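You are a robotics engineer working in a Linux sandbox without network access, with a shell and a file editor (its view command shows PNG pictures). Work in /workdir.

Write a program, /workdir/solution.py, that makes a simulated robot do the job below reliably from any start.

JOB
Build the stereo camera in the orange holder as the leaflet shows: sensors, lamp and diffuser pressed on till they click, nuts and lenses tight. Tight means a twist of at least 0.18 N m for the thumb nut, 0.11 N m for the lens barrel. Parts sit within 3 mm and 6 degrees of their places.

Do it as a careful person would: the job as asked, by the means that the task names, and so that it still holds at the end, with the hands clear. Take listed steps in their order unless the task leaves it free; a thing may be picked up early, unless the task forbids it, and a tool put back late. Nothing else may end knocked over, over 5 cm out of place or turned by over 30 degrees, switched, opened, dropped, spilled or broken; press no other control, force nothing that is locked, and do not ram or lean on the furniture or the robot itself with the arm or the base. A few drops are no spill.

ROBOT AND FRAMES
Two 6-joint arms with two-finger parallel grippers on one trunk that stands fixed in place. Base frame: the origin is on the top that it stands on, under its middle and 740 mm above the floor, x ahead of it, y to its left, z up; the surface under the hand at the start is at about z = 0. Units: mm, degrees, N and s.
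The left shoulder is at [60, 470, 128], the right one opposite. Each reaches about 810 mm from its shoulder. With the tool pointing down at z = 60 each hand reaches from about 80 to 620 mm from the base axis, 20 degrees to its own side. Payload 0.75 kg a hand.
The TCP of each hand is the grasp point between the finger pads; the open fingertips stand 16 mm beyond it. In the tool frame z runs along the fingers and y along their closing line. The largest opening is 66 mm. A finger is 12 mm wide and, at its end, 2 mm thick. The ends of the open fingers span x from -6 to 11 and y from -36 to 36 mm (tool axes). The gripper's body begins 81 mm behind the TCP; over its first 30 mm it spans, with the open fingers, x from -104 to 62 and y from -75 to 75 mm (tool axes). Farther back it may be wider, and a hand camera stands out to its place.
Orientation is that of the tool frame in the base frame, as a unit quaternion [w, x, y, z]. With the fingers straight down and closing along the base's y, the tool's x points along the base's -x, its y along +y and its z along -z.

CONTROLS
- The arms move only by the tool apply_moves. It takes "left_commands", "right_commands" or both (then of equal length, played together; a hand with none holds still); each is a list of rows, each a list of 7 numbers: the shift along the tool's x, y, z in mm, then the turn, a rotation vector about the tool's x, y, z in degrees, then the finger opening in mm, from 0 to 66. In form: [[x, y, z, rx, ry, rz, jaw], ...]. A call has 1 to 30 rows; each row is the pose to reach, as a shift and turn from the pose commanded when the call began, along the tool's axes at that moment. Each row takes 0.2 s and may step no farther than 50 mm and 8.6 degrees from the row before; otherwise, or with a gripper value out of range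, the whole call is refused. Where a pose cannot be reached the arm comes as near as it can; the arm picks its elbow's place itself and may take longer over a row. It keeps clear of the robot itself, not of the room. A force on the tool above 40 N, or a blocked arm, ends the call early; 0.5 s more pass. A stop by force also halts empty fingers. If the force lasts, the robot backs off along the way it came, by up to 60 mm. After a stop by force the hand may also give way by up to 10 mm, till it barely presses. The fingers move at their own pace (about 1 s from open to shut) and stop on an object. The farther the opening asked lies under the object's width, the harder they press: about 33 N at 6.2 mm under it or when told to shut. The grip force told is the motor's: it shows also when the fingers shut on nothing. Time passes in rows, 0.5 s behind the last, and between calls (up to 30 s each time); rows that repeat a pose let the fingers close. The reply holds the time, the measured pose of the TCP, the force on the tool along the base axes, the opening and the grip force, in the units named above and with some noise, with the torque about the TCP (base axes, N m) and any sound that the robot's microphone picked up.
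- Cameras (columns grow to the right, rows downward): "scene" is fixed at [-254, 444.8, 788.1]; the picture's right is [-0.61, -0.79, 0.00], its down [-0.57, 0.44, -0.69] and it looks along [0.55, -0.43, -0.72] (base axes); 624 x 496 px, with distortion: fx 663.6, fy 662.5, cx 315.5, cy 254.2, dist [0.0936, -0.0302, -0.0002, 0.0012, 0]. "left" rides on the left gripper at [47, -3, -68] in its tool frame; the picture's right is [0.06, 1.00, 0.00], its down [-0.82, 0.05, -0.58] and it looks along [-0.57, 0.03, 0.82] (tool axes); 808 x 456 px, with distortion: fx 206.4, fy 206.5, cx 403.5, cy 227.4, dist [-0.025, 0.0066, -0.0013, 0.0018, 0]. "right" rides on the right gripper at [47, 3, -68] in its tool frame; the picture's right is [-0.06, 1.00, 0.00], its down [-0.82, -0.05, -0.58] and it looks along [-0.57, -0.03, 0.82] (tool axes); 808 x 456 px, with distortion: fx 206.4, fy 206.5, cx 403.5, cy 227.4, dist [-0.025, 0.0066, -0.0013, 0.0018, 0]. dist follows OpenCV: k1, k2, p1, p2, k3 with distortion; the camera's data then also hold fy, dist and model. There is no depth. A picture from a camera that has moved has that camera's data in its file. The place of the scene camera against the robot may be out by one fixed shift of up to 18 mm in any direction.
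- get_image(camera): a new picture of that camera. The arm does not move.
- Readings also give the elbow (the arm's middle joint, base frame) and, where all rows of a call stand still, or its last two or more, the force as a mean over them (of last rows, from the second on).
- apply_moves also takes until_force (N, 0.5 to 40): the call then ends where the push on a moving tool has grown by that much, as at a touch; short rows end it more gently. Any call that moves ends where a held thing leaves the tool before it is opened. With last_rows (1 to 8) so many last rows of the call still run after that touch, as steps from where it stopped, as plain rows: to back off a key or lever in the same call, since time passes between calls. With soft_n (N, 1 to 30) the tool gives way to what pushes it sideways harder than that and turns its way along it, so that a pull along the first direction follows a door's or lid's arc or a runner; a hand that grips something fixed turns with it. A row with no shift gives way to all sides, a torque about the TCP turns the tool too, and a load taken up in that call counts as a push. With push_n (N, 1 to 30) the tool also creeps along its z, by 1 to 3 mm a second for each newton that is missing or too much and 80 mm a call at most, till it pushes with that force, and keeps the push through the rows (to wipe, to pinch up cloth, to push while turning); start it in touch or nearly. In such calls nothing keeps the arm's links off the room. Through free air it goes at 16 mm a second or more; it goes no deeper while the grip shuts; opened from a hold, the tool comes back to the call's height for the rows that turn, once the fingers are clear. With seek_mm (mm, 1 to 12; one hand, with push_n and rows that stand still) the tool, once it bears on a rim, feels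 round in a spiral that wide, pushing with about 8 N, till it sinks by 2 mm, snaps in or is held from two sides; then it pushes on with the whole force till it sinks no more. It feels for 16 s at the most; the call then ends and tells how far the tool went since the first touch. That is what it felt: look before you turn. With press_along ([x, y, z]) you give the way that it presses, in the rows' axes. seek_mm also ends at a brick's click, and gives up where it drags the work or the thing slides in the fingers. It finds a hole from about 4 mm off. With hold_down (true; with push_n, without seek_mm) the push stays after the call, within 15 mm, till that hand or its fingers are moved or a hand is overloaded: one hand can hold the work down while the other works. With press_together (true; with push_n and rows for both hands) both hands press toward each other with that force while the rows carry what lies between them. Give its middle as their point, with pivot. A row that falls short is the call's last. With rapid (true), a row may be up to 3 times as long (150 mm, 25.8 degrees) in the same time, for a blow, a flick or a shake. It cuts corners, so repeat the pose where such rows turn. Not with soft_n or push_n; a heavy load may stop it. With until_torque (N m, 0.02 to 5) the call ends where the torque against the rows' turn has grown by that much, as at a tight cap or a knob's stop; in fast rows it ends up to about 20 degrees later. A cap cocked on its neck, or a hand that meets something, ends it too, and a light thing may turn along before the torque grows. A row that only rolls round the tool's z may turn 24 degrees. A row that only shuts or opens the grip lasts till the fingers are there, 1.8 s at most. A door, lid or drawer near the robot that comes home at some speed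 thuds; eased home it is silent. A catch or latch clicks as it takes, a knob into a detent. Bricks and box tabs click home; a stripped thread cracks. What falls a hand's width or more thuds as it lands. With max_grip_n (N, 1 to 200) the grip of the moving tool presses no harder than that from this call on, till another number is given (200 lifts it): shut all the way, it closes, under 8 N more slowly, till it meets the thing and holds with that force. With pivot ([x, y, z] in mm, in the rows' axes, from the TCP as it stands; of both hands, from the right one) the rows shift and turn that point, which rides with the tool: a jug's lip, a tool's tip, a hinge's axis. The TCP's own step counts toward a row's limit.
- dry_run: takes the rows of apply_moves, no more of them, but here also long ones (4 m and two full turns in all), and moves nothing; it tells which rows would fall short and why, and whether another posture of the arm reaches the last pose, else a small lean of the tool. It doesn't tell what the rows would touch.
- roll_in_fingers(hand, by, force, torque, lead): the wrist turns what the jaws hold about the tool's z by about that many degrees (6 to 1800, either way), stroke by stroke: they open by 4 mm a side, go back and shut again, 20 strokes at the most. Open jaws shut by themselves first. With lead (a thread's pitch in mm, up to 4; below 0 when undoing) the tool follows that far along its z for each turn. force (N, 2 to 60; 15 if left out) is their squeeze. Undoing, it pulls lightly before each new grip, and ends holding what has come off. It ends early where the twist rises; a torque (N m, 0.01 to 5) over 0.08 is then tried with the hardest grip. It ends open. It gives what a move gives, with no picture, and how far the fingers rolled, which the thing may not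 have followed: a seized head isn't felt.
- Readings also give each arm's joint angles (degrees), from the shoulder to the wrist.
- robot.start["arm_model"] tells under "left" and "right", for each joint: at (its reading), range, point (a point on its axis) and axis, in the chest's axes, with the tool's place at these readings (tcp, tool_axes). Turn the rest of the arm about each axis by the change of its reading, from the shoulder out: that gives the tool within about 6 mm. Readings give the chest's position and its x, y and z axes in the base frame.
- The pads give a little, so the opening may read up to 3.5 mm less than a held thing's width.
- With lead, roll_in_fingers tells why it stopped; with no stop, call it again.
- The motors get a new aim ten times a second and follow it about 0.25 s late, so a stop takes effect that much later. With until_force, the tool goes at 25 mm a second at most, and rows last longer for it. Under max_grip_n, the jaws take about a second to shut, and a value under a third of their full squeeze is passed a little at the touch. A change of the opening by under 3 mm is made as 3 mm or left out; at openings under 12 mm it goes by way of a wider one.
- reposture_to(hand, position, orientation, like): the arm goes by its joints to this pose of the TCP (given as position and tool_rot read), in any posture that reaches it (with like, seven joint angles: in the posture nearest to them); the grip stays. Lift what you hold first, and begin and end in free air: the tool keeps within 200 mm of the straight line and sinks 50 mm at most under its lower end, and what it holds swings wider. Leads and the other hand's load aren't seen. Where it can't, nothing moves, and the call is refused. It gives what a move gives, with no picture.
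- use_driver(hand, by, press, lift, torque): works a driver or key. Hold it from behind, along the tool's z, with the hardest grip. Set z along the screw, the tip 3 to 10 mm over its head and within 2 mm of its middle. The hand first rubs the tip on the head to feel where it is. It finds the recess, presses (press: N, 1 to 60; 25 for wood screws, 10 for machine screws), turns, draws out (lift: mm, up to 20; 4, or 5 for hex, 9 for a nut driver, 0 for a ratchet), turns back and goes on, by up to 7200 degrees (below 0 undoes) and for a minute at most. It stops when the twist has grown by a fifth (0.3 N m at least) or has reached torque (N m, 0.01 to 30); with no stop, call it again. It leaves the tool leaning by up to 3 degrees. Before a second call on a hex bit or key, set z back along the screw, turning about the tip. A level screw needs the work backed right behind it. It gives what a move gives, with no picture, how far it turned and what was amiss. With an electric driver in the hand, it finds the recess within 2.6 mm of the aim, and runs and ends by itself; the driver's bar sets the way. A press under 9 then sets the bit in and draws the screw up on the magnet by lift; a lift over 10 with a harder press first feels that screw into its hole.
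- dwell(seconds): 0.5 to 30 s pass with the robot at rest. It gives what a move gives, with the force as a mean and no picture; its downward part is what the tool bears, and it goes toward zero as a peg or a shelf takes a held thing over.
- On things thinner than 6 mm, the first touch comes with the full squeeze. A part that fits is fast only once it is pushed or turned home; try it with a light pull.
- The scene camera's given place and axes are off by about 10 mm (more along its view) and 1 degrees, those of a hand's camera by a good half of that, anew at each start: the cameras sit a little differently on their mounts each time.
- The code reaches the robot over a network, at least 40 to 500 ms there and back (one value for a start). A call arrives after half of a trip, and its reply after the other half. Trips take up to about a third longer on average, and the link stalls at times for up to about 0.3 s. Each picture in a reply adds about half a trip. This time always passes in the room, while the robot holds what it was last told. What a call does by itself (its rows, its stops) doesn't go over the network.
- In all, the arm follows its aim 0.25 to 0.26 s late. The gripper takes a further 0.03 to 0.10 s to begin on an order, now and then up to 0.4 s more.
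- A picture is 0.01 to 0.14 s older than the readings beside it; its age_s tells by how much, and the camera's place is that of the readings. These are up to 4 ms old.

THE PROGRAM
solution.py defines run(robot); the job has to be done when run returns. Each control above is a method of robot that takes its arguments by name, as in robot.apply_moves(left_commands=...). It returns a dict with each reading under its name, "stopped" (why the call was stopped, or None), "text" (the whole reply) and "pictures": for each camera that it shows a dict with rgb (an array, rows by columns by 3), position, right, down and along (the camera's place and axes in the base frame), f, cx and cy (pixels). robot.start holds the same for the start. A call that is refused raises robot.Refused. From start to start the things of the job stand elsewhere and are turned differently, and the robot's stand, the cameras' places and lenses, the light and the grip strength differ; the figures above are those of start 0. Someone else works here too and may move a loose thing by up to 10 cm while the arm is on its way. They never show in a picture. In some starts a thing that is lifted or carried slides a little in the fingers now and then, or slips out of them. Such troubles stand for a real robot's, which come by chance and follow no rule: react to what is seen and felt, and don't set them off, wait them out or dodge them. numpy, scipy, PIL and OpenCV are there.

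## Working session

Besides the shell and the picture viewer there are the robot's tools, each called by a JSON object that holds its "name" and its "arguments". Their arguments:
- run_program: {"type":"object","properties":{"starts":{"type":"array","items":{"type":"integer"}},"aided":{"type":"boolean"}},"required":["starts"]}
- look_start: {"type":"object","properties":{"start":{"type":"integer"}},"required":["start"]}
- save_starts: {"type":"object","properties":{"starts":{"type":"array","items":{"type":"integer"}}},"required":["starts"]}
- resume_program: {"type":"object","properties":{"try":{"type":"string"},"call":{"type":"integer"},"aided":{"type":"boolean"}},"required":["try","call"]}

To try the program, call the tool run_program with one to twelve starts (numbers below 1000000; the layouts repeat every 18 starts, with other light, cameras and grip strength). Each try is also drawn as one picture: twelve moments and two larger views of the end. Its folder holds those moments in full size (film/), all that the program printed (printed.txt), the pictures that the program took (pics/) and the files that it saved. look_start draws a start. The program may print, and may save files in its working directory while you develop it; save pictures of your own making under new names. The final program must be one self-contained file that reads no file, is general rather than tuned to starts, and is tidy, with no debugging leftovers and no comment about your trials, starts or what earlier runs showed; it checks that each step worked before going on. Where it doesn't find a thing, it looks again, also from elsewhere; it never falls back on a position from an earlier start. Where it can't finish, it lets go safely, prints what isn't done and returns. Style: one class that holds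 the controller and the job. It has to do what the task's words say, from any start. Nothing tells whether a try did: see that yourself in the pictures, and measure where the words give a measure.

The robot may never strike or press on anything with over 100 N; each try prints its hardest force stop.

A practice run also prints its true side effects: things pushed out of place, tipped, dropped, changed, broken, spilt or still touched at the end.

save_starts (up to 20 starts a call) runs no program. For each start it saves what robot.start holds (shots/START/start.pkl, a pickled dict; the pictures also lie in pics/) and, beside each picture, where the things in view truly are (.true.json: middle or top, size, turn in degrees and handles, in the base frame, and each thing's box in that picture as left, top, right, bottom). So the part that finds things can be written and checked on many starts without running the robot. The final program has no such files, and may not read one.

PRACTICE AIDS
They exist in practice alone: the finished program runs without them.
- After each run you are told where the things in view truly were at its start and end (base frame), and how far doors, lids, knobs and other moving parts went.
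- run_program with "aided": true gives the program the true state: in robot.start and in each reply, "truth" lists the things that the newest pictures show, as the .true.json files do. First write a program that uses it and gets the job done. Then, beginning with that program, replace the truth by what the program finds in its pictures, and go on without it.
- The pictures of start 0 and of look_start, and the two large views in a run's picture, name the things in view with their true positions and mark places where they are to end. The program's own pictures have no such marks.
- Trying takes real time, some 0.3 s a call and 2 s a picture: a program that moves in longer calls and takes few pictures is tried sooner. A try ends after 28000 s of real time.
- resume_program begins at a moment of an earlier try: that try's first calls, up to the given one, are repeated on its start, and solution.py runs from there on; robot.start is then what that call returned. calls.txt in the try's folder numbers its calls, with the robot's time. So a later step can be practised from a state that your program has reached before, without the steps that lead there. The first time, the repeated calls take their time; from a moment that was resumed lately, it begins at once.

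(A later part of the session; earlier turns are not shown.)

```bash
cd /workdir; sed -n 430,940p solution.py
```

```text
View = namedtuple("View", "rgb focal centre distortion covered")
Chart = namedtuple("Chart", "corner eye seen rgb classes")
Sighting = namedtuple("Sighting", "score seen pose")


def camera_pose(picture):
    axes = np.column_stack([picture["right"], picture["down"], picture["along"]])
    return frame(nearest_rotation(axes), picture["position"])


def colour_gains(picture):
    """Gains that undo a camera's brightness and colour cast, judged by the table."""
    hue, saturation, value = cv2.split(cv2.cvtColor(picture["rgb"].astype(np.float32) / 255, cv2.COLOR_RGB2HSV))
    table = (hue > 145) & (hue < 202) & (saturation > 0.13) & (saturation < 0.45) & (value > 0.25)
    if table.sum() < 2000:
        return np.ones(3, np.float32)
    return TABLE_COLOUR / np.median(picture["rgb"][table], axis=0).astype(np.float32)


def make_view(picture, gains, mount, width):
    rgb = cv2.GaussianBlur(picture["rgb"].astype(np.float32) * gains, (0, 0), 0.6)
    focal = np.array([picture["f"], picture.get("fy", picture["f"])])
    centre = np.array([picture["cx"], picture["cy"]])
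    covered = np.zeros(rgb.shape[:2], np.uint8)
    for side in ENDS:
        finger = mapped(inv(mount), (FINGER_HULL + [0, width / 2, 0]) * [1, side, 1])
        pixels = finger[:, :2] / np.maximum(finger[:, 2:], 3) * focal + centre
        cv2.fillConvexPoly(covered, cv2.convexHull(pixels.round().astype(np.int32)), 1)
    covered[[0, -1]] = covered[:, [0, -1]] = 1
    return View(rgb, focal, centre, np.array(picture.get("dist", np.zeros(5)), float),
                cv2.dilate(covered, np.ones((7, 7), np.uint8)))


def project(view, points):
    x, y = np.moveaxis(np.clip(points[..., :2] / np.maximum(points[..., 2:], 1e-3), -3, 3), -1, 0)
    k1, k2, p1, p2, k3 = view.distortion
    square = x * x + y * y
    swell = 1 + square * (k1 + square * (k2 + square * k3))
    return np.stack([x * swell + 2 * p1 * x * y + p2 * (square + 2 * x * x),
                     y * swell + 2 * p2 * x * y + p1 * (square + 2 * y * y)], -1) * view.focal + view.centre


def sample(image, pixels, method=cv2.INTER_CUBIC):
    return cv2.remap(image, pixels.astype(np.float32), None, method, borderMode=cv2.BORDER_REPLICATE)


def in_sight(view, pixels):
    columns, rows = np.moveaxis(np.clip(pixels.round(), 0, np.array(view.covered.shape[::-1]) - 1).astype(int), -1, 0)
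    return view.covered[rows, columns] == 0


def edge_slopes(view, points, normals):
    """Pixels that an outline goes outward for each millimetre that a point moves in the camera's frame."""
    return normals / norm(normals[:, :2], axis=1, keepdims=True) * view.focal[0] / points[:, 2:]


def find_edges(view, points, normals, colours, reach):
    """Searches across an outline for the edge that shows it; gives its distance in pixels and its contrast."""
    across = normals[:, :2] / norm(normals[:, :2], axis=1, keepdims=True)
    span = np.ceil(np.max(reach)) + 1.5
    steps = np.arange(-span, span + 0.1, 0.5)
    lines = sample(view.rgb, project(view, points)[:, None] + across[:, None] * steps[:, None])
    lines = np.dstack([lines, -150 * np.ptp(lines, axis=2) / (np.abs(lines).max(2) + 20)])
    falls = lines[:, :-2] - lines[:, 2:]
    falls = np.where(colours.any(1)[:, None], (falls * colours[:, None]).sum(2), norm(falls[..., :3], axis=2) / 1.7)
    before, at, after, steps = falls[:, :-2], falls[:, 1:-1], falls[:, 2:], steps[2:-2]
    off = np.abs(steps) / np.reshape(reach, (-1, 1))
    merit = np.where((at >= before) & (at > after) & (off <= 1.1), at, 0) * np.exp(-0.7 * off ** 2)
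    best = np.arange(len(points)), merit.argmax(1)
    bend = np.minimum(before[best] - 2 * at[best] + after[best], -1e-6)
    distance = steps[best[1]] + np.clip(0.25 * (before[best] - after[best]) / bend, -0.5, 0.5)
    return distance, np.where(merit[best] > 0, at[best], 0)


def edge_rates(points, slopes):
    """Pixels that an outline moves for each shift and turn about the frame's origin."""
    return np.hstack([slopes, np.cross(points, slopes) * RAD])


def trust(misfit, scale):
    return 1 / (1 + 0.5 * (misfit / scale) ** 2) ** 2 / scale ** 2


def fit_mount(views, width, given):
    """The camera's true pose on the hand, from the edges of the open fingers in views with unlike backgrounds."""
    points, normals = finger_outline(width, given)
    darkness = sum(cv2.GaussianBlur(np.clip((110 - view.rgb.max(2)) / 40, 0, 1), (0, 0), 1.5) for view in views)
    shifts = np.mgrid[-18:18.1:1.5, -18:18.1:1.5, -27:27.1:3].reshape(3, -1).T
    pixels = project(views[0], points[None] - shifts[:, None])
    across = normals[:, :2] / norm(normals[:, :2], axis=1, keepdims=True)
    contrast = (sample(darkness, pixels - 3 * across) - sample(darkness, pixels + 3 * across)).mean(1)
    error = np.r_[shifts[contrast.argmax()], 0, 0, 0]
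    firmness = np.diag(1 / np.array([8, 8, 15, 0.6, 0.6, 0.6]) ** 2)
    for reach in (10, 8, 6, 4, 3, 2, 2):
        matrix, pull = firmness.copy(), -firmness @ error
        points, normals = finger_outline(width, given @ as_pose(error))
        for view in views:
            distance, strength = find_edges(view, points, normals, np.tile(DARK, (len(points), 1)), reach)
            rates = -edge_rates(points, edge_slopes(view, points, normals))
            weight = trust(distance, max(0.4, reach / 3)) * (strength > 10) / len(views)
            matrix += rates.T @ (rates * weight[:, None])
            pull += rates.T @ (weight * distance)
        error += np.linalg.solve(matrix, pull)
    return given @ as_pose(error)


def colour_classes(rgb):
    hue, saturation, value = cv2.split(cv2.cvtColor(np.maximum(rgb, 0) / 255, cv2.COLOR_RGB2HSV))

    def band(low, high, least):
        return ((hue - low) % 360 < high - low) & (saturation > least) & (value > 0.16)

    table = band(152, 198, 0.13) & (saturation < 0.5) & (value > 0.22)
    grey = ~table & (saturation < 0.17)
    yellow = band(34, 75, 0.22)
    return dict(table=table, red=band(-20, 13, 0.35), orange=band(13, 34, 0.35), yellow=yellow,
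                gleaming=yellow | (grey | band(20, 90, 0.1)) & (value > 0.78),
                green=band(75, 150, 0.16), blue=band(203, 240, 0.35) & (value > 0.25),
                dark=~table & (value < 0.4) | (grey | band(200, 260, 0.1)) & (value < 0.62),
                grey=grey & (value > 0.15), pale=grey & (value > 0.42), white=grey & (value > 0.62))


def chart_of(view, camera):
    """The view's colours laid out on the table, with one cell for each millimetre."""
    eye = camera[:3, 3]
    half = int(min(MAP_HALF, 1.5 * eye[2]))
    offsets = np.mgrid[-half:half + 1, -half:half + 1].T.astype(np.float32)
    points = np.dstack([offsets, np.full(offsets.shape[:2], MAP_LEVEL - eye[2])]) @ camera[:3, :3]
    pixels = project(view, points)
    seen = in_sight(view, pixels) & (points[..., 2] > 20) & (norm(offsets, axis=2) < half)
    rgb = sample(view.rgb, pixels, cv2.INTER_LINEAR)
    return Chart(eye[:2] - half, eye, seen, rgb, {hue: cells & seen for hue, cells in colour_classes(rgb).items()})


def on_chart(chart, points):
    rays = points - chart.eye
    return chart.eye[:2] + rays[:, :2] * (MAP_LEVEL - chart.eye[2]) / rays[:, 2:] - chart.corner


def shadow(chart, kind, pose):
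    """Outline of a thing's main body on a chart."""
    body = visible_solids(kind, pose)[:2 if kind is LENS or kind is HOUSING and not tipping_of(pose) else 1]
    corners = np.vstack([ends for piece in body for ends in (piece.starts, piece.ends)])
    return cv2.convexHull(on_chart(chart, mapped(pose, corners)).astype(np.float32))[:, 0]


def centroid(polygon):
    moments = cv2.moments(polygon)
    return np.array([moments["m10"], moments["m01"]]) / moments["m00"]


def mark_agrees(chart, kind, pose, body):
    """Whether the end that a part turns to the camera looks as it should beside the colour of its body."""
    marked, colour, least = MARKS[kind.name]
    eye = mapped(inv(pose), chart.eye)
    end = np.sign(eye[2])
    middle = on_chart(chart, mapped(pose, np.array([[0, 0, kind.size[2] * (end > 0)]])))[0]
    contrast = np.median((cv2.getRectSubPix(chart.rgb, (4, 4), tuple(middle)) - body) @ colour[:3])
    return abs(eye[2]) < 0.4 * norm(eye) or (contrast > least) == (end == marked)


def match(chart, kind, pose, patch, marked):
    """How well a thing at the pose, with the table around it, explains a patch of its colour."""
    corners = shadow(chart, kind, pose).round().astype(np.int32)
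    both = np.vstack([corners, patch])
    low, high = np.maximum(both.min(0) - 10, 0), both.max(0) + 11
    window = np.s_[low[1]:high[1], low[0]:high[0]]
    seen = chart.seen[window]
    expected, shown = (cv2.fillPoly(np.zeros(seen.shape, np.uint8), [polygon - low], 1) for polygon in (corners, patch))
    around = (cv2.dilate(expected, np.ones((17, 17))) > cv2.dilate(expected, np.ones((7, 7)))) & seen
    overlap = (expected & shown & seen).sum() / max(((expected | shown) & seen).sum(), 1)
    clear = chart.classes["table"][window][around].sum() / max(around.sum(), 1)
    share = min((expected & seen).sum() / max(cv2.contourArea(corners), 1), 1)
    score = overlap * min(0.25 + clear, 1) * min(share / (0.6 if is_long(kind) else 0.9), 1)
    if marked and not mark_agrees(chart, kind, pose, np.median(chart.rgb[window][shown > 0], axis=0)):
        score *= 0.7
    return Sighting(score * (0.93 if tipping_of(pose) else 1), share, pose)


def is_bare(chart, kind, pose):
    """Whether the chart shows nothing but table where a thing should stand."""
    corners = shadow(chart, kind, pose).round().astype(np.int32)
    expected = cv2.fillPoly(np.zeros(chart.seen.shape, np.uint8), [corners], 1) > 0
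    return (expected & chart.classes["table"]).sum() > 0.8 * cv2.contourArea(corners)


def patches(chart, kind):
    """Convex outlines of the patches that have a thing's colour and roughly its size."""
    for hue, least in itertools.product(kind.hues, (11, 5) if kind is HOUSING else (3,)):
        cells = cv2.morphologyEx(chart.classes[hue].astype(np.uint8), cv2.MORPH_CLOSE, np.ones((3, 3)))
        cells = cv2.morphologyEx(cells, cv2.MORPH_OPEN, np.ones((least, least)))
        for contour in cv2.findContours(cells, cv2.RETR_LIST, cv2.CHAIN_APPROX_SIMPLE)[0]:
            patch = cv2.convexHull(contour)[:, 0]
            if (0.15 if is_long(kind) else 0.3) < cv2.contourArea(patch) / np.prod(kind.size[:2]) < 3:
                yield patch


def sightings(chart, kind, upset=False):
    """Poses in which the chart shows a thing of this kind on the table, the best first.

    The thing is taken to stand, unless it may have been upset.
    """
    tilts, found = TIPPINGS.get(kind.name, ()) if upset else (), []
    marked = kind.name in MARKS and (upset or "yellow" in kind.hues)
    yaws = (90, 270) if is_long(kind) else range(0, 360, 30 if kind.period else 15)
    for patch in patches(chart, kind):
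        middle, sides, angle = cv2.minAreaRect(patch)
        middle = np.array(middle) if is_long(kind) else centroid(patch)
        start = upright(*(middle + chart.corner), 0, angle + 90 * (sides[1] > sides[0]))
        poses = [start, *(start @ upright(yaw=yaw) @ lying(kind, tilt)
                          for tilt in tilts for yaw in (yaws if tilt < 180 else [0]))]
        for pose in poses + poses:
            pose[:2, 3] += middle - centroid(shadow(chart, kind, pose))
        slack = max(kind.size[0] - max(sides), 0) / 2
        poses += [pose @ upright(slack * end) for pose in poses for end in ENDS if is_long(kind)]
        found += [match(chart, kind, pose, patch, marked) for pose in poses]
    return sorted((sighting for sighting in found if sighting.score > 0.5), key=lambda sighting: -sighting.score)


def silhouette(view, camera, kind, others):
    """An image that is 1 where a view has the colour of a kind, unless another part is known there, and else -1.

    It is 0 behind the fingers.
    """
    classes = colour_classes(view.rgb)
    shown = np.any([classes[hue] for hue in kind.hues], 0) & (classes["blue"] == (kind is COVER)) & ~classes["orange"]
    image = np.where(shown, 1, -1).astype(np.float32)
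    for other, pose in others:
        rim = mapped(inv(camera) @ pose @ upright(z=other.size[2] / 2), rim_points(other, 2))
        cv2.fillConvexPoly(image, cv2.convexHull(project(view, rim).round().astype(np.int32)), -1)
    return cv2.GaussianBlur(image * (view.covered == 0), (0, 0), 1)


def fit_silhouettes(shots, kind, rest, holder, deck):
    """How well a part that lies about as in the rest can fill its silhouettes, and the pose of its middle then.

    The best of many trials over the holder breed the next ones, ever closer. None may sink into the
    assembly, whose top is at the height of the deck.
    """
    random = np.random.default_rng(0)
    span = np.array([120, 80, 35, 40, 40, 180] if is_long(kind) else [120, 50, 35, 5, 5, 180])
    points = np.vstack([rim_points(kind, -1), rim_points(kind, 3)]) @ rest[:3, :3].T
    trials = random.uniform(-span, span, (15000, 6)) + [0, 0, 45, 0, 0, 0]
    for spread in (8, 6, 4, 3, 2, 1.5, 1, 0.7, 0):
        turns = Rotation.from_euler("xyz", trials[:, 3:], degrees=True).as_matrix()
        spots = points @ turns.transpose(0, 2, 1) + trials[:, None, :3]
        floor = deck * np.all(np.abs(trials[:, :2]) < np.array(HOUSING.size[:2]) / 2, axis=1)
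        sunk = np.maximum(floor + min(kind.size) / 2 - 2 - trials[:, 2], 0)
        scores = -0.1 * sunk - 0.15 * norm(trials[:, 3:5] / span[3], axis=1)
        for view, camera, image in shots:
            pixels = project(view, mapped(inv(camera) @ holder, spots))
            inner, outer = np.hsplit(sample(image, pixels, cv2.INTER_LINEAR), 2)
            scores += (inner - outer).mean(1) / len(shots)
        best = np.argsort(-scores)[:100]
        pose = holder @ frame(turns[best[0]] @ rest[:3, :3], trials[best[0], :3])
        trials = np.repeat(trials[best], 20, 0) + spread * random.uniform(-1, 1, (2000, 6))
    return scores.max(), pose


def table_bounds(charts):
    """Least and greatest x and y of the table, as far as the charts show it."""
    inner = [cv2.erode(chart.classes["table"].astype(np.uint8), np.ones((21, 21))) for chart in charts]
    spots = np.vstack([[0, 0], *(np.argwhere(cells.T) + chart.corner for cells, chart in zip(inner, charts))])
    return spots.min(0) - 10, spots.max(0) + 10


def find_leaflet(charts):
    """Pose of the leaflet's lower edge, with y toward its back: a pale strip that ends on the table."""
    step, corner = 4.0, np.array([200.0, -600.0])
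    grid = np.mgrid[:170, :300].T * step + corner
    pale, table = (sum(cv2.remap(chart.classes[hue].astype(np.float32), (grid - chart.corner).astype(np.float32),
                                 None, cv2.INTER_NEAREST) for chart in charts) for hue in ("pale", "table"))
    paleness = ((pale - table) / (pale + table + 0.2)).astype(np.float32)
    best = (0.0, None)
    for yaw in range(-135, -44, 2):
        x, y = np.moveaxis((np.mgrid[-64:65, -64:65].T * step) @ turn([0, 0, yaw])[:2, :2], -1, 0)
        beyond, line = np.abs(x) - LEAFLET.size[0] / 2, (y > 1) & (y < 13)
        zones = [(line & (beyond < 0), 1), (line & (beyond < 0) & (beyond > -25), 1),
                 ((y < -1) & (y > -16) & (beyond < 0), -1), (line & (beyond > 4) & (beyond < 35), -1)]
        merit = np.prod([0.5 + 0.5 * sign * cv2.filter2D(paleness, -1, (zone / zone.sum()).astype(np.float32),
                                                         borderType=cv2.BORDER_CONSTANT) for zone, sign in zones], 0)
        spot = np.unravel_index(merit.argmax(), merit.shape)
        if merit[spot] > best[0]:
            best = merit[spot], upright(*grid[spot], 0, yaw)
    return Sighting(best[0], 1.0, best[1])


# ----------------------------------------------------------------------------------------- the job

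# Standard deviations: of an arm's joint zeros and foot, of what these leave unexplained at the tool,
# of the camera's mount, and of a part that stands or is held.
ARM_DOUBT = [1, 1.5, 1.5, 2.5, 2, 2.5, 6, 6, 3]
SWAY_DOUBT = np.array([0.25, 0.25, 0.25, 0.12, 0.12, 0.08])
LOOSE_SWAY = np.array([2.5, 2.5, 2.5, 0.6, 0.6, 0.6])
MOUNT_DOUBT = [0.2, 0.2, 0.3, 0.15, 0.15, 0.1]
STANDING_DOUBT = [40, 40, 0.01, 0.01, 0.01, 25]
PERCHED_DOUBT = [2, 2, 2, 5, 5, 10]
HELD_DOUBT = np.array([1.5, 0.5, 1.0, 0.7, 0.7, 1.5])
PUSHED_DOUBT = np.array([0.3, 0.05, 1.2, 0.2, 1.2, 0.1])
SLID_DOUBT = np.array([1.5, 0.5, 3, 1, 4, 1.5])
RELEASED_DOUBT = np.array([1.5, 1.5, 1.5, 1, 1, 2])
SEATED_DOUBT = np.array([0.5, 0.5, 0.15, 0.1, 0.1, 0.4])
THREAD_DOUBT = np.array([0.25, 0.25, 0.8, 0.5, 0.5, 0.01])
PLAY = dict(housing=[0.7, 0.7, 0.15, 0.1, 0.1, 0.35], board=[0.5, 0.5, 0.15, 0.1, 0.1, 0.25],
            cover=[0.4, 0.4, 0.15, 0.1, 0.1, 0.2])

STIFFNESS = np.array([2.6, 2.6, 2.6, 1, 1, 1]) * 1000
SINKING = np.array([0, 1, 1, 0, -1, 0])
WIGGLE = np.r_[np.linspace(0.6, 1.5, 16), np.linspace(1.2, 0, 5)]
MOST_SLIDE = 6.5
CLEAR_HEIGHT = 115.0
LEAST_SUPPORT = 0.55
LEAST_FILL = 0.57

# Places (x, y toward the arm's own side, z, yaw toward that side) from which a hand looks over the table.
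OVERVIEW = [(50, 240, 250, 0), (250, 230, 250, 0), (440, 300, 230, 0)]
SECOND_LOOKS = [(470, 440, 210, 20), (270, 450, 210, 0), (300, 90, 210, -30), (170, 120, 210, -70), (20, 290, 210, -80),
                (400, 220, 220, -60), (330, 330, 210, 80)]
PARKING = (230, 400, 190, 0)

# How far behind and beside a place the hand goes to see it from several sides.
ROUND_LOOKS = [(15, 110), (110, 0), (15, -110), (15, 0)]

# How a part is held: the fingertips' height over the part's support, its width there, the yaws and leans
# of the tool, the place along the part, how much wider than the part the fingers open, and how far from its
# width they may stop. Spare grips only serve to move a part that is hard to get at.
Grip = namedtuple("Grip", "tips width yaws leans x gap slack", defaults=((0,), 0, 14, 4.5))
ALL_ROUND = range(0, 180, 15)
LEANS = (0, 8, -8, 15, -15, 22, -22, 30, -30)
MOST_LEAN = 40
GRIPS = dict(housing=Grip(3.2, 54, (0,)), board=Grip(4.5, 24, (90,)), sensor=Grip(3.5, 21.5, (0, 90)),
             cover=Grip(6, 54, (0,)), nut=Grip(3.2, 24.5, ALL_ROUND), lens=Grip(13, 27, ALL_ROUND),
             lamp=Grip(4, 17.5, ALL_ROUND), diffuser=Grip(3.2, 18, ALL_ROUND))
SPARE_GRIPS = dict(housing=[Grip(6, 6, (90,), LEANS, OPTIC_X * a) for a in ENDS],
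                   cover=[Grip(24.5, 16, ALL_ROUND, LEANS, OPTIC_X * a) for a in ENDS])

# The leaflet's steps: what goes on what, where, from what height over its seat it is guided, at what
# height its catch or thread begins, and the twist in N m that makes it tight.
Step = namedtuple("Step", "kind onto places height entry fixing catch twist", defaults=(0, 0))
STEPS = [Step(HOUSING, HOLDER, (0,), 8, 9, "lay"),
         Step(BOARD, HOUSING, (0,), 16, 31, "lay"),
         Step(SENSOR, BOARD, (OPTIC_X, -OPTIC_X), 1.6, 4, "click", 1.2),
         Step(COVER, HOUSING, (0,), 14.3, 32.7, "lay"),
         Step(NUT, COVER, (STUD_X, -STUD_X), 23.2, 9.5, "screw", 4.6, 0.18),
         Step(LENS, COVER, (OPTIC_X, -OPTIC_X), 23.2, 5, "screw", 2.5, 0.11),
         Step(LAMP, COVER, (0,), 23.2, 5.6, "click", 2.4),
         Step(DIFFUSER, LAMP, (0,), 16, 5, "click", 1.5)]
PITCH = 0.8
STROKE = 150.0
ATTEMPTS = 14

SEARCH = [(0, 0), (0, 0), (0.9, 0), (-0.9, 0), (0, 0.9), (0, -0.9), (1.6, 0), (-1.6, 0)]

Fit = namedtuple("Fit", "state doubt support points overall")
Job = namedtuple("Job", "arm part carrier seat step")


class CameraBuilder:
    """Controls both arms and does the job.

    Arms, cameras and parts are nodes of one tree: each has a carrier (None for the table), a base
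    pose on it, and a slot in one vector of small corrections that the hand cameras' pictures refine.
    """

    def __init__(self, robot):
        self.robot = robot
        self.state, self.doubt = np.zeros(0), np.zeros((0, 0))
        self.arms = [self.make_arm(hand) for hand in HANDS]
        self.holder = self.make_node(HOLDER)
        self.parts = [self.make_node(kind) for kind in
                      (HOUSING, BOARD, SENSOR, SENSOR, COVER, NUT, NUT, LENS, LENS, LAMP, DIFFUSER)]
        self.leaflet = self.make_node(LEAFLET)
        self.table, self.fallen = table_bounds([]), None
        self.decoys, self.upset, self.faults, self.clicks, self.misses = [], set(), [], 0, 0
        self.note(robot.start)

    # ------------------------------------------------------------------------- where things are

    def make_node(self, kind=None, carrier=None, base=None, doubt=STANDING_DOUBT):
        slot = np.arange(len(doubt)) + len(self.state)
        self.state = np.r_[self.state, np.zeros(len(doubt))]
        self.doubt = block_diag(self.doubt, np.diag(np.square(doubt)))
        return SimpleNamespace(kind=kind, carrier=carrier, base=base, slot=slot, chain=None, score=0.0)

    def make_arm(self, hand):
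        start = self.robot.start
        arm = self.make_node(doubt=ARM_DOUBT)
        arm.hand, arm.gains = hand, colour_gains(start["pictures"][hand])
        arm.chain = make_chain(start["arm_model"][hand], np.array(start["chest position"]))
        arm.joints = read_joints(arm.chain, start, hand)
        arm.aim = arm.looked_from = forward(arm.chain, arm.joints)[0]
        arm.bias, arm.drag, arm.adrift, arm.oriented, arm.grip = np.zeros(6), np.zeros(6), True, False, None
        arm.jaw = arm.width = min(start[hand + "_width"], 66.0)
        arm.tool = self.make_node(None, arm, np.eye(4), SWAY_DOUBT)
        arm.camera = self.make_node(None, arm.tool, inv(arm.aim) @ camera_pose(start["pictures"][hand]), MOUNT_DOUBT)
        return arm

    def attach(self, node, carrier, base, doubt):
        """Forgets where a node was and takes it to be at the base pose on its carrier."""
        node.carrier, node.base = carrier, base
        self.state[node.slot] = 0
        self.doubt[node.slot] = self.doubt[:, node.slot] = 0
        self.doubt[node.slot, node.slot] = np.square(doubt)

    def loosen(self, part, doubt):
        """Adds to the doubt about a part, along its carrier's axes."""
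        along = block_diag(part.base[:3, :3], part.base[:3, :3])
        self.doubt[np.ix_(part.slot, part.slot)] += along.T @ np.diag(np.square(doubt)) @ along

    def put_on(self, part, carrier, base, doubt):
        """Like attach, with the doubt given along the carrier's axes."""
        self.attach(part, carrier, base, np.full(6, 0.01))
        self.loosen(part, doubt)

    def fade(self, node, kept, doubt):
        """Keeps only a share of what was learnt about a node, whose doubt returns toward the given one."""
        self.state[node.slot] *= kept
        self.doubt[node.slot] *= kept
        self.doubt[:, node.slot] *= kept
        self.doubt[node.slot, node.slot] += (1 - kept ** 2) * np.square(doubt)

    def stir(self):
        """Allows for a touch having shifted the built parts within their play, and a held one in the fingers."""
        for part in self.parts:
            if self.is_built(part) and part.kind.name in PLAY:
                self.fade(part, 0.65, PLAY[part.kind.name])
            elif self.hand_of(part):
                self.loosen(part, PUSHED_DOUBT)

    def locate(self, node, state):
        """A node's pose in the base frame, and how it shifts and turns with each correction."""
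        if node is None:
            return np.eye(4), np.zeros((6, len(state)))
        error = state[node.slot]
        outer, rates = self.locate(node.carrier, state)
        if node.chain:
            pose, rates[:, node.slot[:6]] = forward(node.chain, node.joints + error[:6])
            rates[:3, node.slot[6:]] = np.eye(3)
            return upright(*error[6:]) @ pose, rates
        pose = outer @ node.base @ as_pose(error)
        rates[:3] += np.cross(rates[3:].T, pose[:3, 3] - outer[:3, 3]).T * RAD
        rates[:3, node.slot[:3]] = rates[3:, node.slot[3:]] = (outer @ node.base)[:3, :3]
        return pose, rates

    def pose(self, node):
        return self.locate(node, self.state)[0]

    def picture(self, arm):
        """A new view from the arm's camera. The sway known from the last one fades with the way since."""
        picture = self.robot.get_image(camera=arm.hand)["pictures"][arm.hand]
        here = forward(arm.chain, arm.joints)[0]
        way, arm.looked_from = pose_gap(here, arm.looked_from), here
        self.fade(arm.tool, 0.9 * np.exp(-norm(way / [200, 200, 200, 60, 60, 60])), SWAY_DOUBT)
        return make_view(picture, arm.gains, arm.camera.base, arm.width)

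    def measure(self, arm, view, nodes, state, doubt, reach):
        """Finds the edges of the nodes' solids in a view, near where the state puts them."""
        camera, camera_rates = self.locate(arm.camera, state)
        located = [self.locate(node, state) for node in nodes]
        pieces = [(k, piece, inv(camera) @ located[k][0]) for k, node in enumerate(nodes)
                  for piece in visible_solids(node.kind, located[k][0])]
        drawn = [(k, piece, *outline(piece, pose)) for k, piece, pose in pieces
                 if piece.colour and (piece.colour != ANY or reach <= 3)]
        points, normals = (np.vstack([entry[column] for entry in drawn]) for column in (2, 3))
        group = np.repeat(np.arange(len(drawn)), [len(entry[2]) for entry in drawn])
        shown = (points[:, 2] > 15) & (np.abs(points[:, 0]) < 2.1 * points[:, 2])
        shown &= in_sight(view, project(view, points)) & (points @ camera[2, :3] < -0.4 * norm(points, axis=1))
        for _, piece, pose in pieces:
            shown[shown] = ~hidden_by(piece, pose, points[shown])
        points, normals, group = points[shown], normals[shown], group[shown]
        if len(points) == 0:
            return None
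        owner = np.array([entry[0] for entry in drawn])[group]
        spots, slopes = mapped(camera, points), edge_slopes(view, points, normals) @ camera[:3, :3].T
        rates = -edge_rates(spots - camera[:3, 3], slopes) @ camera_rates
        for k, (pose, own_rates) in enumerate(located):
            rates[owner == k] += edge_rates(spots[owner == k] - pose[:3, 3], slopes[owner == k]) @ own_rates
        reach = np.clip(1.5 + 4 * np.sqrt((rates @ doubt * rates).sum(1)), 2, reach)
        colours = np.array([entry[1].colour for entry in drawn], np.float32)[group]
        scale = view.focal[0] / points[:, 2]
        sizes = np.array([entry[1].reach for entry in drawn])[group] * scale
        distance, strength = find_edges(view, points, normals, colours, np.clip(0.8 * sizes, 2, reach))
        return SimpleNamespace(points=points, owner=owner, group=group, rates=rates, reach=reach,
                               distance=distance, sharp=strength > 5, blur=0.3 + 0.12 * scale)

    def fit(self, arm, view, nodes, state, doubt):
        """Refines all corrections from a view, starting at the given state; nothing is kept yet.

        Each solid counts as a few measurements only, and may look a little larger or smaller than it is.
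        The support of a node is the share of its visible outline that lies on an edge.
        """
        count, firmness = len(state), inv(doubt)
        for reach in (26, 18, 12, 8, 5, 3, 2, 2):
            edges = self.measure(arm, view, nodes, state, doubt, reach)
            if edges is None:
                return Fit(self.state, doubt, np.zeros(len(nodes)), np.zeros(len(nodes)), 0.0)
            _, group, sizes = np.unique(edges.group, return_inverse=True, return_counts=True)
            rates = np.hstack([edges.rates, np.eye(len(sizes))[group]])
            prior = block_diag(firmness, np.eye(len(sizes)) / 0.3 ** 2)
            pull = np.r_[firmness @ (self.state - state), np.zeros(len(sizes))]
            share, step = edges.sharp * np.minimum(0.6, 10 / sizes)[group], np.zeros(len(prior))
            for _ in range(4):
                weight = share * trust(edges.distance - rates @ step, np.maximum(edges.blur, (edges.reach - 1) / 2.5))
                matrix = prior + rates.T @ (rates * weight[:, None])
                step = np.linalg.solve(matrix, pull + rates.T @ (weight * edges.distance))
            state = state + step[:count]
        on_edge = edges.sharp & (np.abs(edges.distance - edges.rates @ step[:count]) < 2.6 * edges.blur)
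        points, doubt = np.bincount(edges.owner, None, len(nodes)), inv(matrix)[:count, :count]
        support = np.bincount(edges.owner, on_edge, len(nodes)) / np.maximum(points, 12)
        return Fit(state, (doubt + doubt.T) / 2, support, points, on_edge.sum() / max(len(on_edge), 12))
```

```bash
cd /workdir; sed -n 940,1370p solution.py
```

```text
    # ---------------------------------------------------------------------------- moving an arm

    def note(self, reply):
        self.reply = reply
        self.clicks += "snap" in str(reply.get("heard"))
        for arm in self.arms:
            arm.joints = read_joints(arm.chain, reply, arm.hand)
            arm.width = reply[arm.hand + "_width"]

    def call(self, control, **arguments):
        self.note(getattr(self.robot, control)(**arguments))
        return self.reply

    def joints_for(self, arm, pose):
        """Joint readings at which the tool truly has the pose, or None if it is out of reach."""
        error = self.state[arm.slot]
        joints = reach(arm.chain, upright(*-error[6:]) @ pose @ inv(as_pose(self.state[arm.tool.slot])))
        return None if joints is None else joints - error[:6]

    def pose_at(self, arm, joints):
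        error = self.state[arm.slot]
        return upright(*error[6:]) @ forward(arm.chain, joints + error[:6])[0] @ as_pose(self.state[arm.tool.slot])

    def send(self, arm, aims, **options):
        """Plays commanded tool poses, one a row. Tells whether all of them were played.

        A stop puts the command about where the arm stands.
        """
        for first in range(0, len(aims), 30):
            batch = aims[first:first + 30]
            rows = [[*map(float, as_six(inv(arm.aim) @ aim)), float(arm.jaw)] for aim in batch]
            reply = self.call("apply_moves", **{arm.hand + "_commands": rows}, **options)
            arm.aim = batch[-1]
            if reply["stopped"] or any("out of reach" in key for key in reply):
                arm.aim, arm.adrift = forward(arm.chain, arm.joints)[0], True
                return False
        return True

    def aim_for(self, arm, joints):
        return forward(arm.chain, joints - droop(arm.chain, joints) + arm.bias)[0]

    def regain_aim(self, arm):
        """Commands the pose that the arm stands in outright, so that the command is known again."""
        aim = self.aim_for(arm, arm.joints)
        x, y, z, w = map(float, Rotation.from_matrix(aim[:3, :3]).as_quat())
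        like = np.zeros(7)
        like[arm.chain.used] = arm.joints
        try:
            self.call("reposture_to", hand=arm.hand, position=aim[:3, 3].tolist(), orientation=[w, x, y, z],
                      like=like.tolist())
        except self.robot.Refused:
            return
        arm.aim, arm.adrift = aim, False

    def follow(self, arm, path):
        """Moves through joint angles, one set a row, leading each moving joint by its friction.

        Each move corrects the joints' offsets and frictions by a share of what they missed.
        """
        path = np.array(path)
        ways = np.diff(path, axis=0, prepend=[arm.joints])
        ways = np.sign(ways) * (np.abs(ways).sum(0) > 0.08)
        led = [joints + (stickiness(arm.chain, joints) + arm.drag) * way for joints, way in zip(path, ways)]
        aims = [self.aim_for(arm, joints) for joints in [*led, led[-1], led[-1], path[-1]]]
        if not self.send(arm, in_rows(arm.aim, aims)):
            return False
        missed = 0.1 * np.clip(path[-1] - arm.joints, -0.25, 0.25)
        arm.bias = np.clip(arm.bias + missed * np.abs(ways[-1]), -0.5, 0.5)
        arm.drag = np.clip(arm.drag + missed * ways[-1], -0.15, 0.2)
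        return True

    def glide(self, arm, pose, pace):
        """Moves the tool along a straight line, by about the pace in each row."""
        start = self.pose(arm.tool)
        count = int(norm(pose_gap(pose, start) / [1, 1, 1, 0.4, 0.4, 0.4]) / pace) + 2
        path = [self.joints_for(arm, between(start, pose, k / count)) for k in range(1, count + 1)]
        path = list(itertools.takewhile(lambda joints: joints is not None, path))
        return bool(path) and self.follow(arm, path) and len(path) == count

    def nudge(self, arm, pose, across=0.6, up=1.0, yaw=0.6, tries=4):
        """Brings the tool to a pose close by, within the given tolerances. Tells whether it got there.

        A joint that has stayed short of its goal is sent that much beyond it.
        """
        goal, beyond = self.joints_for(arm, pose), np.zeros(6)
        for attempt in range(tries + 1):
            gap, start = pose_gap(pose, self.pose(arm.tool)), arm.joints
            if norm(gap[:2]) < across and abs(gap[2]) < up and abs(gap[5]) < yaw:
                return True
            if goal is None or attempt == tries or not self.follow(arm, [(start + goal) / 2, goal + beyond]):
                return False
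            short = goal - arm.joints
            beyond = np.where(short * (goal - start) > 0, beyond + np.clip(0.7 * short, -0.3, 0.3), 0)
        return False

    def bearing_down(self, arm, joints, force):
        """The command under which the arm, held at the joint angles, pushes straight down with the force."""
        return self.aim_for(arm, joints - forward(arm.chain, joints)[1][2] / RAD * force / STIFFNESS)

    def obstacles(self, ignored=()):
        """Face planes, in the base frame, of all that the hand has to keep clear of. A wall backs the table."""
        planes = [np.array([[-1, 0, 0, self.table[1][0]]]), *(piece.planes for piece in FIXTURES)]
        for node in [self.leaflet, self.holder, *self.parts]:
            if node.base is not None and not self.hand_of(node) and not any(node is other for other in ignored):
                into = inv(self.pose(node))
                planes += [piece.planes @ into for piece in node.kind.solids if piece.reach > 9]
        return planes

    def hand_of(self, part):
        return next((arm for arm in self.arms if part.carrier is arm.tool), None)

    def held_by(self, arm):
        return next((part for part in self.parts if part.carrier is arm.tool), None)

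    def hull_of(self, arm):
        """Points on the hand and on the underside of what it holds, in the tool's frame."""
        part, points = self.held_by(arm), hand_points(arm.jaw if arm.jaw > 0 else arm.width)
        if part is None:
            return points
        length, width, _ = part.kind.size
        underside = [[x, side * width / 2, 0] for x in np.linspace(-length / 2, length / 2, 7) for side in ENDS]
        return np.vstack([points, mapped(inv(self.pose(arm.tool)) @ self.pose(part), np.array(underside))])

    def within_reach(self, arm, pose, radius=600.0):
        """The pose, drawn toward the shoulder to the given radius and as far as it takes to reach it."""
        pose, foot = pose.copy(), arm.chain.points[0, :2]
        way = pose[:2, 3] - foot
        for distance in np.arange(min(radius, norm(way)), 0, -10):
            pose[:2, 3] = foot + way * distance / norm(way)
            if self.joints_for(arm, pose) is not None:
                return pose
        return None

    def above(self, arm, pose, height):
        """The pose raised toward the height, as far as the arm reaches."""
        poses = (raised(pose, rise) for rise in np.arange(height - pose[2, 3], 0, -8))
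        return next((higher for higher in poses if self.joints_for(arm, higher) is not None), pose)

    def routes(self, arm, goal):
        """Ways to the goal as joint angles at their corners: up, across and down, ever more roundabout."""
        start = self.pose(arm.tool)
        low = max(CLEAR_HEIGHT, min(start[2, 3], goal[2, 3]))
        if norm(pose_gap(goal, start)[[0, 1, 5]]) < 30:
            yield [self.joints_for(arm, goal)]
        for height, radius in ((low, 600), (low, 420), (low + 50, 320), (low + 100, 240)):
            ends = [self.above(arm, pose, height) for pose in (start, goal)]
            inner = [self.within_reach(arm, raised(pose, max(height - pose[2, 3], 0)), radius) for pose in ends]
            corners = [self.joints_for(arm, pose) for pose in (ends[0], *inner, ends[1], goal) if pose is not None]
            yield [joints for joints in corners if joints is not None]

    def travel(self, arm, goal):
        """Takes the hand to a pose by the first way that keeps clear of everything."""
        if self.joints_for(arm, goal) is None:
            return False
        if arm.adrift:
            self.regain_aim(arm)
        obstacles, hull, best = self.obstacles(), self.hull_of(arm), (-np.inf, None)
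        wanted = min(20, *(clearance(obstacles, mapped(pose, hull)) - 2 for pose in (self.pose(arm.tool), goal)))
        for corners in self.routes(arm, goal):
            path = joint_path(arm.chain, [arm.joints, *corners])
            room = clearance(obstacles, np.vstack([mapped(self.pose_at(arm, joints), hull) for joints in path]))
            if room > best[0]:
                best = room, path
            if room >= wanted:
                break
        return self.follow(arm, best[1])

    def set_jaw(self, arm, opening):
        arm.jaw = opening
        self.send(arm, [arm.aim])

    # ---------------------------------------------------------------------------- finding things

    def look(self, arm, wanted=(), view=None, state=None, least=LEAST_SUPPORT):
        """Fits the assembly, what the hand holds and the wanted parts to a view; gives each one's support.

        A poor fit is tried again with more sway of the hand allowed. An arm that still sees the assembly
        elsewhere has lost its bearings. The fit is kept only if all wanted parts are where it puts them.
        """
        view = view or self.picture(arm)
        nodes = [node for node in [self.holder, *self.parts] if node.base is not None and (
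            self.is_built(node) or node.carrier is arm.tool or any(node is other for other in wanted))]
        state, loose = self.state if state is None else state, self.doubt.copy()
        loose[arm.tool.slot, arm.tool.slot] += LOOSE_SWAY ** 2
        fit = self.fit(arm, view, nodes, state, self.doubt)
        if fit.overall < 0.85:
            second = self.fit(arm, view, nodes, state, loose)
            fit = second if second.overall > max(fit.overall + 0.08, 0.65) else fit
        for node, support in zip(nodes, fit.support):
            node.support = support
        built = fit.points * [self.is_built(node) for node in nodes]
        if built.sum() > 60 and built @ fit.support < 0.4 * built.sum():
            arm.oriented = False
        if any(node.support < least for node in wanted):
            return False
        self.state, self.doubt = fit.state, fit.doubt
        return True

    def try_guesses(self, arm, view, part, guesses, doubt):
        """Puts a part at the guess at its pose whose own merit and support in a view add up best; gives that sum.

        A fit that turns far from its guess has caught on something else.
        """
        sums = []
        for merit, guess in guesses:
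            self.put_on(part, part.carrier, guess, doubt)
            fit = self.fit(arm, view, [part], self.state, self.doubt)
            strayed = is_long(part.kind) and norm(fit.state[part.slot[3:]]) > 15
            sums.append(merit + fit.support[0] * (not strayed))
        self.put_on(part, part.carrier, guesses[np.argmax(sums)][1], doubt)
        return max(sums)

    def is_built(self, node):
        return node is self.holder or node.carrier is not None and self.is_built(node.carrier)

    def sight_holder(self, arm, view):
        """Looks for the holder in a view and, if it is there, learns the arm's errors from it."""
        found = sightings(chart_of(view, self.pose(arm.camera)), HOLDER)
        if not found or found[0].seen < 0.5:
            return
        first, state = self.holder.base is None, self.state.copy()
        if first:
            self.attach(self.holder, None, found[0].pose, STANDING_DOUBT)
        x, y, *_, yaw = as_six(inv(self.holder.base) @ found[0].pose)
        state[self.holder.slot] = x, y, 0, 0, 0, wrapped(yaw, 180)
        if self.look(arm, [self.holder], view, state, least=0.8):
            arm.oriented = True
        elif first:
            self.holder.base = None

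    def orient(self, arm):
        """Learns the errors of an arm that doesn't know its bearings anew, from close views of the holder."""
        if arm.oriented:
            return
        self.make_room(arm)
        known = self.state.copy(), self.doubt.copy()
        self.attach(arm, None, None, ARM_DOUBT)
        for height, setback in ((230, 15), (180, 50)):
            goal = self.viewpoint(arm, self.pose(self.holder), height, setback)
            if goal is not None and self.travel(arm, goal):
                self.sight_holder(arm, self.picture(arm))
        if not arm.oriented:
            self.state, self.doubt = known

    def is_plausible(self, chart, kind, pose):
        """Whether a loose part could stand at the pose and be seen there."""
        spot = np.array([[*pose[:2, 3], 5]])
        room = min(clearance([piece.planes for piece in FIXTURES], spot), self.gap_to_holder(pose))
        backdrop = np.r_[centroid(shadow(chart, kind, pose)) + chart.corner, 5] if is_on_edge(kind, pose) else spot[0]
        behind = self.leaflet.base is not None and hidden_by(
            LEAFLET.solids[0], upright(*-chart.eye) @ self.leaflet.base @ upright(y=5 - kind.size[1] / 2),
            backdrop[None] - chart.eye)[0]
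        known = any(name == kind.name and norm((place - spot[0])[:2]) < 20 for name, place in self.decoys)
        near = min(radius_of(arm.chain, pose) for arm in self.arms) < 700
        on_table = np.all((self.table[0] < pose[:2, 3]) & (pose[:2, 3] < self.table[1] - 10))
        return room > 4 and near and on_table and not behind and not known

    def take_stock(self, chart):
        """Updates from a chart where the loose parts stand."""
        loose = [part for part in self.parts if part.carrier is None]
        for part in loose:
            if part.base is not None and is_bare(chart, part.kind, self.pose(part)):
                part.base, part.score = None, 0.0
        kinds = {part.kind.name: part.kind for part in loose}.values()
        found = [(sighting, kind) for kind in kinds for sighting in sightings(chart, kind, kind.name in self.upset)
                 if self.is_plausible(chart, kind, sighting.pose)]
        updated = []
        for sighting, kind in sorted(found, key=lambda entry: -entry[0].score):
            near = [part for part in loose if part.base is not None and norm(
                (self.pose(part) - sighting.pose)[:2, 3]) < (max(40, kind.size[0] / 2) if part.kind is kind else 22)]
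            same = [part for part in near if part.kind is kind]
            rivals = [part for part in near if part.kind is not kind]
            part = min(same or [part for part in loose if part.kind is kind], key=lambda part: part.score)
            needed = max([part.score - 0.12 * bool(same), *(rival.score for rival in rivals)])
            if sighting.score > needed and not any(part is other for other in updated):
                for rival in rivals:
                    rival.base, rival.score = None, 0.0
                self.put_on(part, None, sighting.pose, STANDING_DOUBT)
                part.score = sighting.score
                updated.append(part)

    def side_pose(self, arm, x, y, z, yaw):
        """A pose given toward the arm's own side, drawn back from the wall and to within reach."""
        side = np.sign(arm.chain.points[0, 1])
        return self.within_reach(arm, pointing_down(min(x, max(self.table[1][0] - 145, 250)), y * side, z, yaw * side))

    def calibrate(self, arm):
        """Measures the camera's place on the hand, rolling the wrist to see the fingers against other things."""
        views = []
        for angle in (20, -40, 20):
            self.roll(arm, angle, pace=10)
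            views.append(self.picture(arm))
        arm.camera.base = fit_mount(views, arm.width, arm.camera.base)

    def survey(self):
        """Finds the table's edges, the holder, the leaflet and the parts, and learns both arms' errors on the way."""
        def charted():
            return [chart_of(view, self.pose_at(arm, joints) @ arm.camera.base) for arm, view, joints in shots]

        shots = []
        for arm in self.arms:
            self.calibrate(arm)
        for stop in [None, *OVERVIEW, *SECOND_LOOKS]:
            if len(shots) > 2 * len(OVERVIEW) and self.holder.base is not None:
                break
            for arm in self.arms:
                if stop:
                    self.travel(arm, self.side_pose(arm, *stop))
                view = self.picture(arm)
                self.sight_holder(arm, view)
                shots.append((arm, view, arm.joints))
            self.table = table_bounds(charted())
        if self.holder.base is None:
            return False
        for arm in self.arms:
            self.orient(arm)
        charts = charted()
        self.table, leaflet = table_bounds(charts), find_leaflet(charts)
        if leaflet.score > 0.2:
            self.attach(self.leaflet, None, leaflet.pose, STANDING_DOUBT)
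        for chart in charts:
            self.take_stock(chart)
        return True

    def make_room(self, arm):
        """Takes the other hand out of the way."""
        for other in self.arms:
            parking = self.side_pose(other, *PARKING)
            if other is not arm and norm((self.pose(other.tool) - parking)[:3, 3]) > 60:
                self.travel(other, parking)

    def viewpoint(self, arm, pose, height, setback, aside=0, yaw=None):
        """A clear pose from which the camera looks down on a place, near the yaw or the hand's present one."""
        obstacles, hull = self.obstacles(), self.hull_of(arm)
        yaw = yaw_of(self.pose(arm.tool)) if yaw is None else yaw
        offsets = [(-setback - back, aside + more) for back, more in ((0, 0), (45, 0), (0, 60), (0, -60), (95, 0))]
        changes = (0, 30, -30, 60, -60, 90, -90, 135, -135, 180)
        for rise, offset, change in itertools.product((0, 40, 90), offsets, changes):
            goal = self.within_reach(arm, upright(*pose[:2, 3], height + rise, yaw + change) @ pointing_down(*offset))
            if goal is not None and clearance(obstacles, mapped(goal, hull)) > 25:
                joints = self.joints_for(arm, goal)
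                if abs(joints[5]) < 140 and shoulder_room(arm.chain, joints) > 10:
                    return goal
        return None

    def guesses_at(self, part, chart, toward):
        """Poses, each with a merit, in which a sighted part may rest.

        The patch of a long one that was upset tells little more than its line. A small one that lies
        rather keeps the way it points toward.
        """
        kind, here = part.kind, self.pose(part)
        guesses = [(-0.002 * twist, here @ upright(yaw=twist)) for twist in ((0, 30, 60) if kind is SENSOR else (0,))]
        if kind.name not in self.upset:
            return guesses
        if is_long(kind):
            line = upright(*here[:2, 3], 0, bearing(here[:2, 0]))
            rests = [(0, 0), *itertools.product(TIPPINGS.get(kind.name, ()), (90, 270))]
            return [(0.15 * (tilt == 0), line @ upright(0, shift, 0, side) @ lying(kind, tilt))
                    for tilt, side in rests for shift in range(-32, 33, 16)]
        return guesses + [(score + 0.4 * min(pose[:2, 2] @ toward, 0), pose)
                          for score, _, pose in sightings(chart, kind, True) if norm((pose - here)[:2, 3]) < 30]

    def mislay(self, part, pose):
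        """Takes a part to have fallen, and to lie anyhow near the pose."""
        self.put_on(part, None, pose, STANDING_DOUBT)
        self.upset.add(part.kind.name)
        self.fallen = part

    def gap_to_holder(self, pose):
        return clearance([HOLDER.solids[0].planes @ inv(self.pose(self.holder))], np.array([[*pose[:2, 3], 4]]))

    def find_perched(self, arm, part):
        """Looks from several sides whether a part that fell near the holder rests on it or on the assembly.

        Of a small part only the middle and the way of its sides are found: it is taken to stand there.
        """
        kind, fell, holder, shots = part.kind, self.pose(part), self.pose(self.holder), []
        alike = [(other.kind, self.pose(other)) for other in self.parts
                 if other is not part and other.base is not None and other.kind.hues == kind.hues]
        for setback, aside in ROUND_LOOKS if self.gap_to_holder(fell) < 100 else ():
            goal = self.viewpoint(arm, fell, 150, setback, aside, wrapped(yaw_of(holder) + 90, 180))
            if goal is not None and self.travel(arm, goal):
                view, camera = self.picture(arm), self.pose(arm.camera)
                shots.append((view, camera, silhouette(view, camera, kind, alike)))
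        if len(shots) < 3:
            return False
        deck = max(self.pose(node)[2, 3] + node.kind.size[2] for node in [self.holder, *self.parts]
                   if self.is_built(node) and is_long(node.kind))
        fits = [fit_silhouettes(shots, kind, lying(kind, tilt), holder, deck)
                for tilt in (0, *TIPPINGS.get(kind.name, ())) if tilt < 180]
        (score, pose), down = max(fits, key=lambda fit: fit[0]), upright(z=-kind.size[2] / 2)
        standing = upright(*pose[:2, 3], max(pose[2, 3] - kind.size[2] / 2, 3.5), yaw_of(pose))
        self.put_on(part, None, standing, PERCHED_DOUBT)
        seen = score > LEAST_FILL and self.gap_to_holder(pose) < kind.size[0] / 2 + 3
        if seen and is_long(kind):
            guesses = [(score - 0.25 * is_on_edge(kind, pose), pose @ as_pose([0, 0, 0, roll, 0, 0]) @ down)
                       for score, pose in fits if score > LEAST_FILL for roll in (0, 15, -15, 30, -30)]
            self.try_guesses(arm, view, part, guesses, PERCHED_DOUBT)
            seen = self.look(arm, [part], view)
        place = self.pose(part)
        if seen and is_perched(kind, place) and all(norm((place - other)[:3, 3]) > 11 for _, other in alike):
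            return True
        self.mislay(part, fell)
        return False

    def inspect(self, arm, part):
        """Looks at a loose part from above and measures its pose. Tells whether it was there."""
        if part is self.fallen and self.find_perched(arm, part):
            return True
        low, toward = 170 if is_long(part.kind) else CLEAR_HEIGHT, self.pose(part)[:2, 2]
        setbacks = (15, 80) if part.kind.name not in self.upset else (15, -47) if is_long(part.kind) else (-35, 80)
        for height, setback in zip((low, low + 40), setbacks):
            goal = self.viewpoint(arm, self.pose(part), height, setback)
            if goal is None or not self.travel(arm, goal):
                continue
            view = self.picture(arm)
            chart, part.score = chart_of(view, self.pose(arm.camera)), 0.0
            self.take_stock(chart)
            if part.base is None:
                return False
            self.try_guesses(arm, view, part, self.guesses_at(part, chart, toward), STANDING_DOUBT)
            if self.look(arm, [part], view, least=LEAST_SUPPORT if part.score else 0.8):
                return True
        self.decoys.append((part.kind.name, self.pose(part)[:3, 3]))
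        part.base, part.score = None, 0.0
        return False

    # --------------------------------------------------------------------------- taking a part
```

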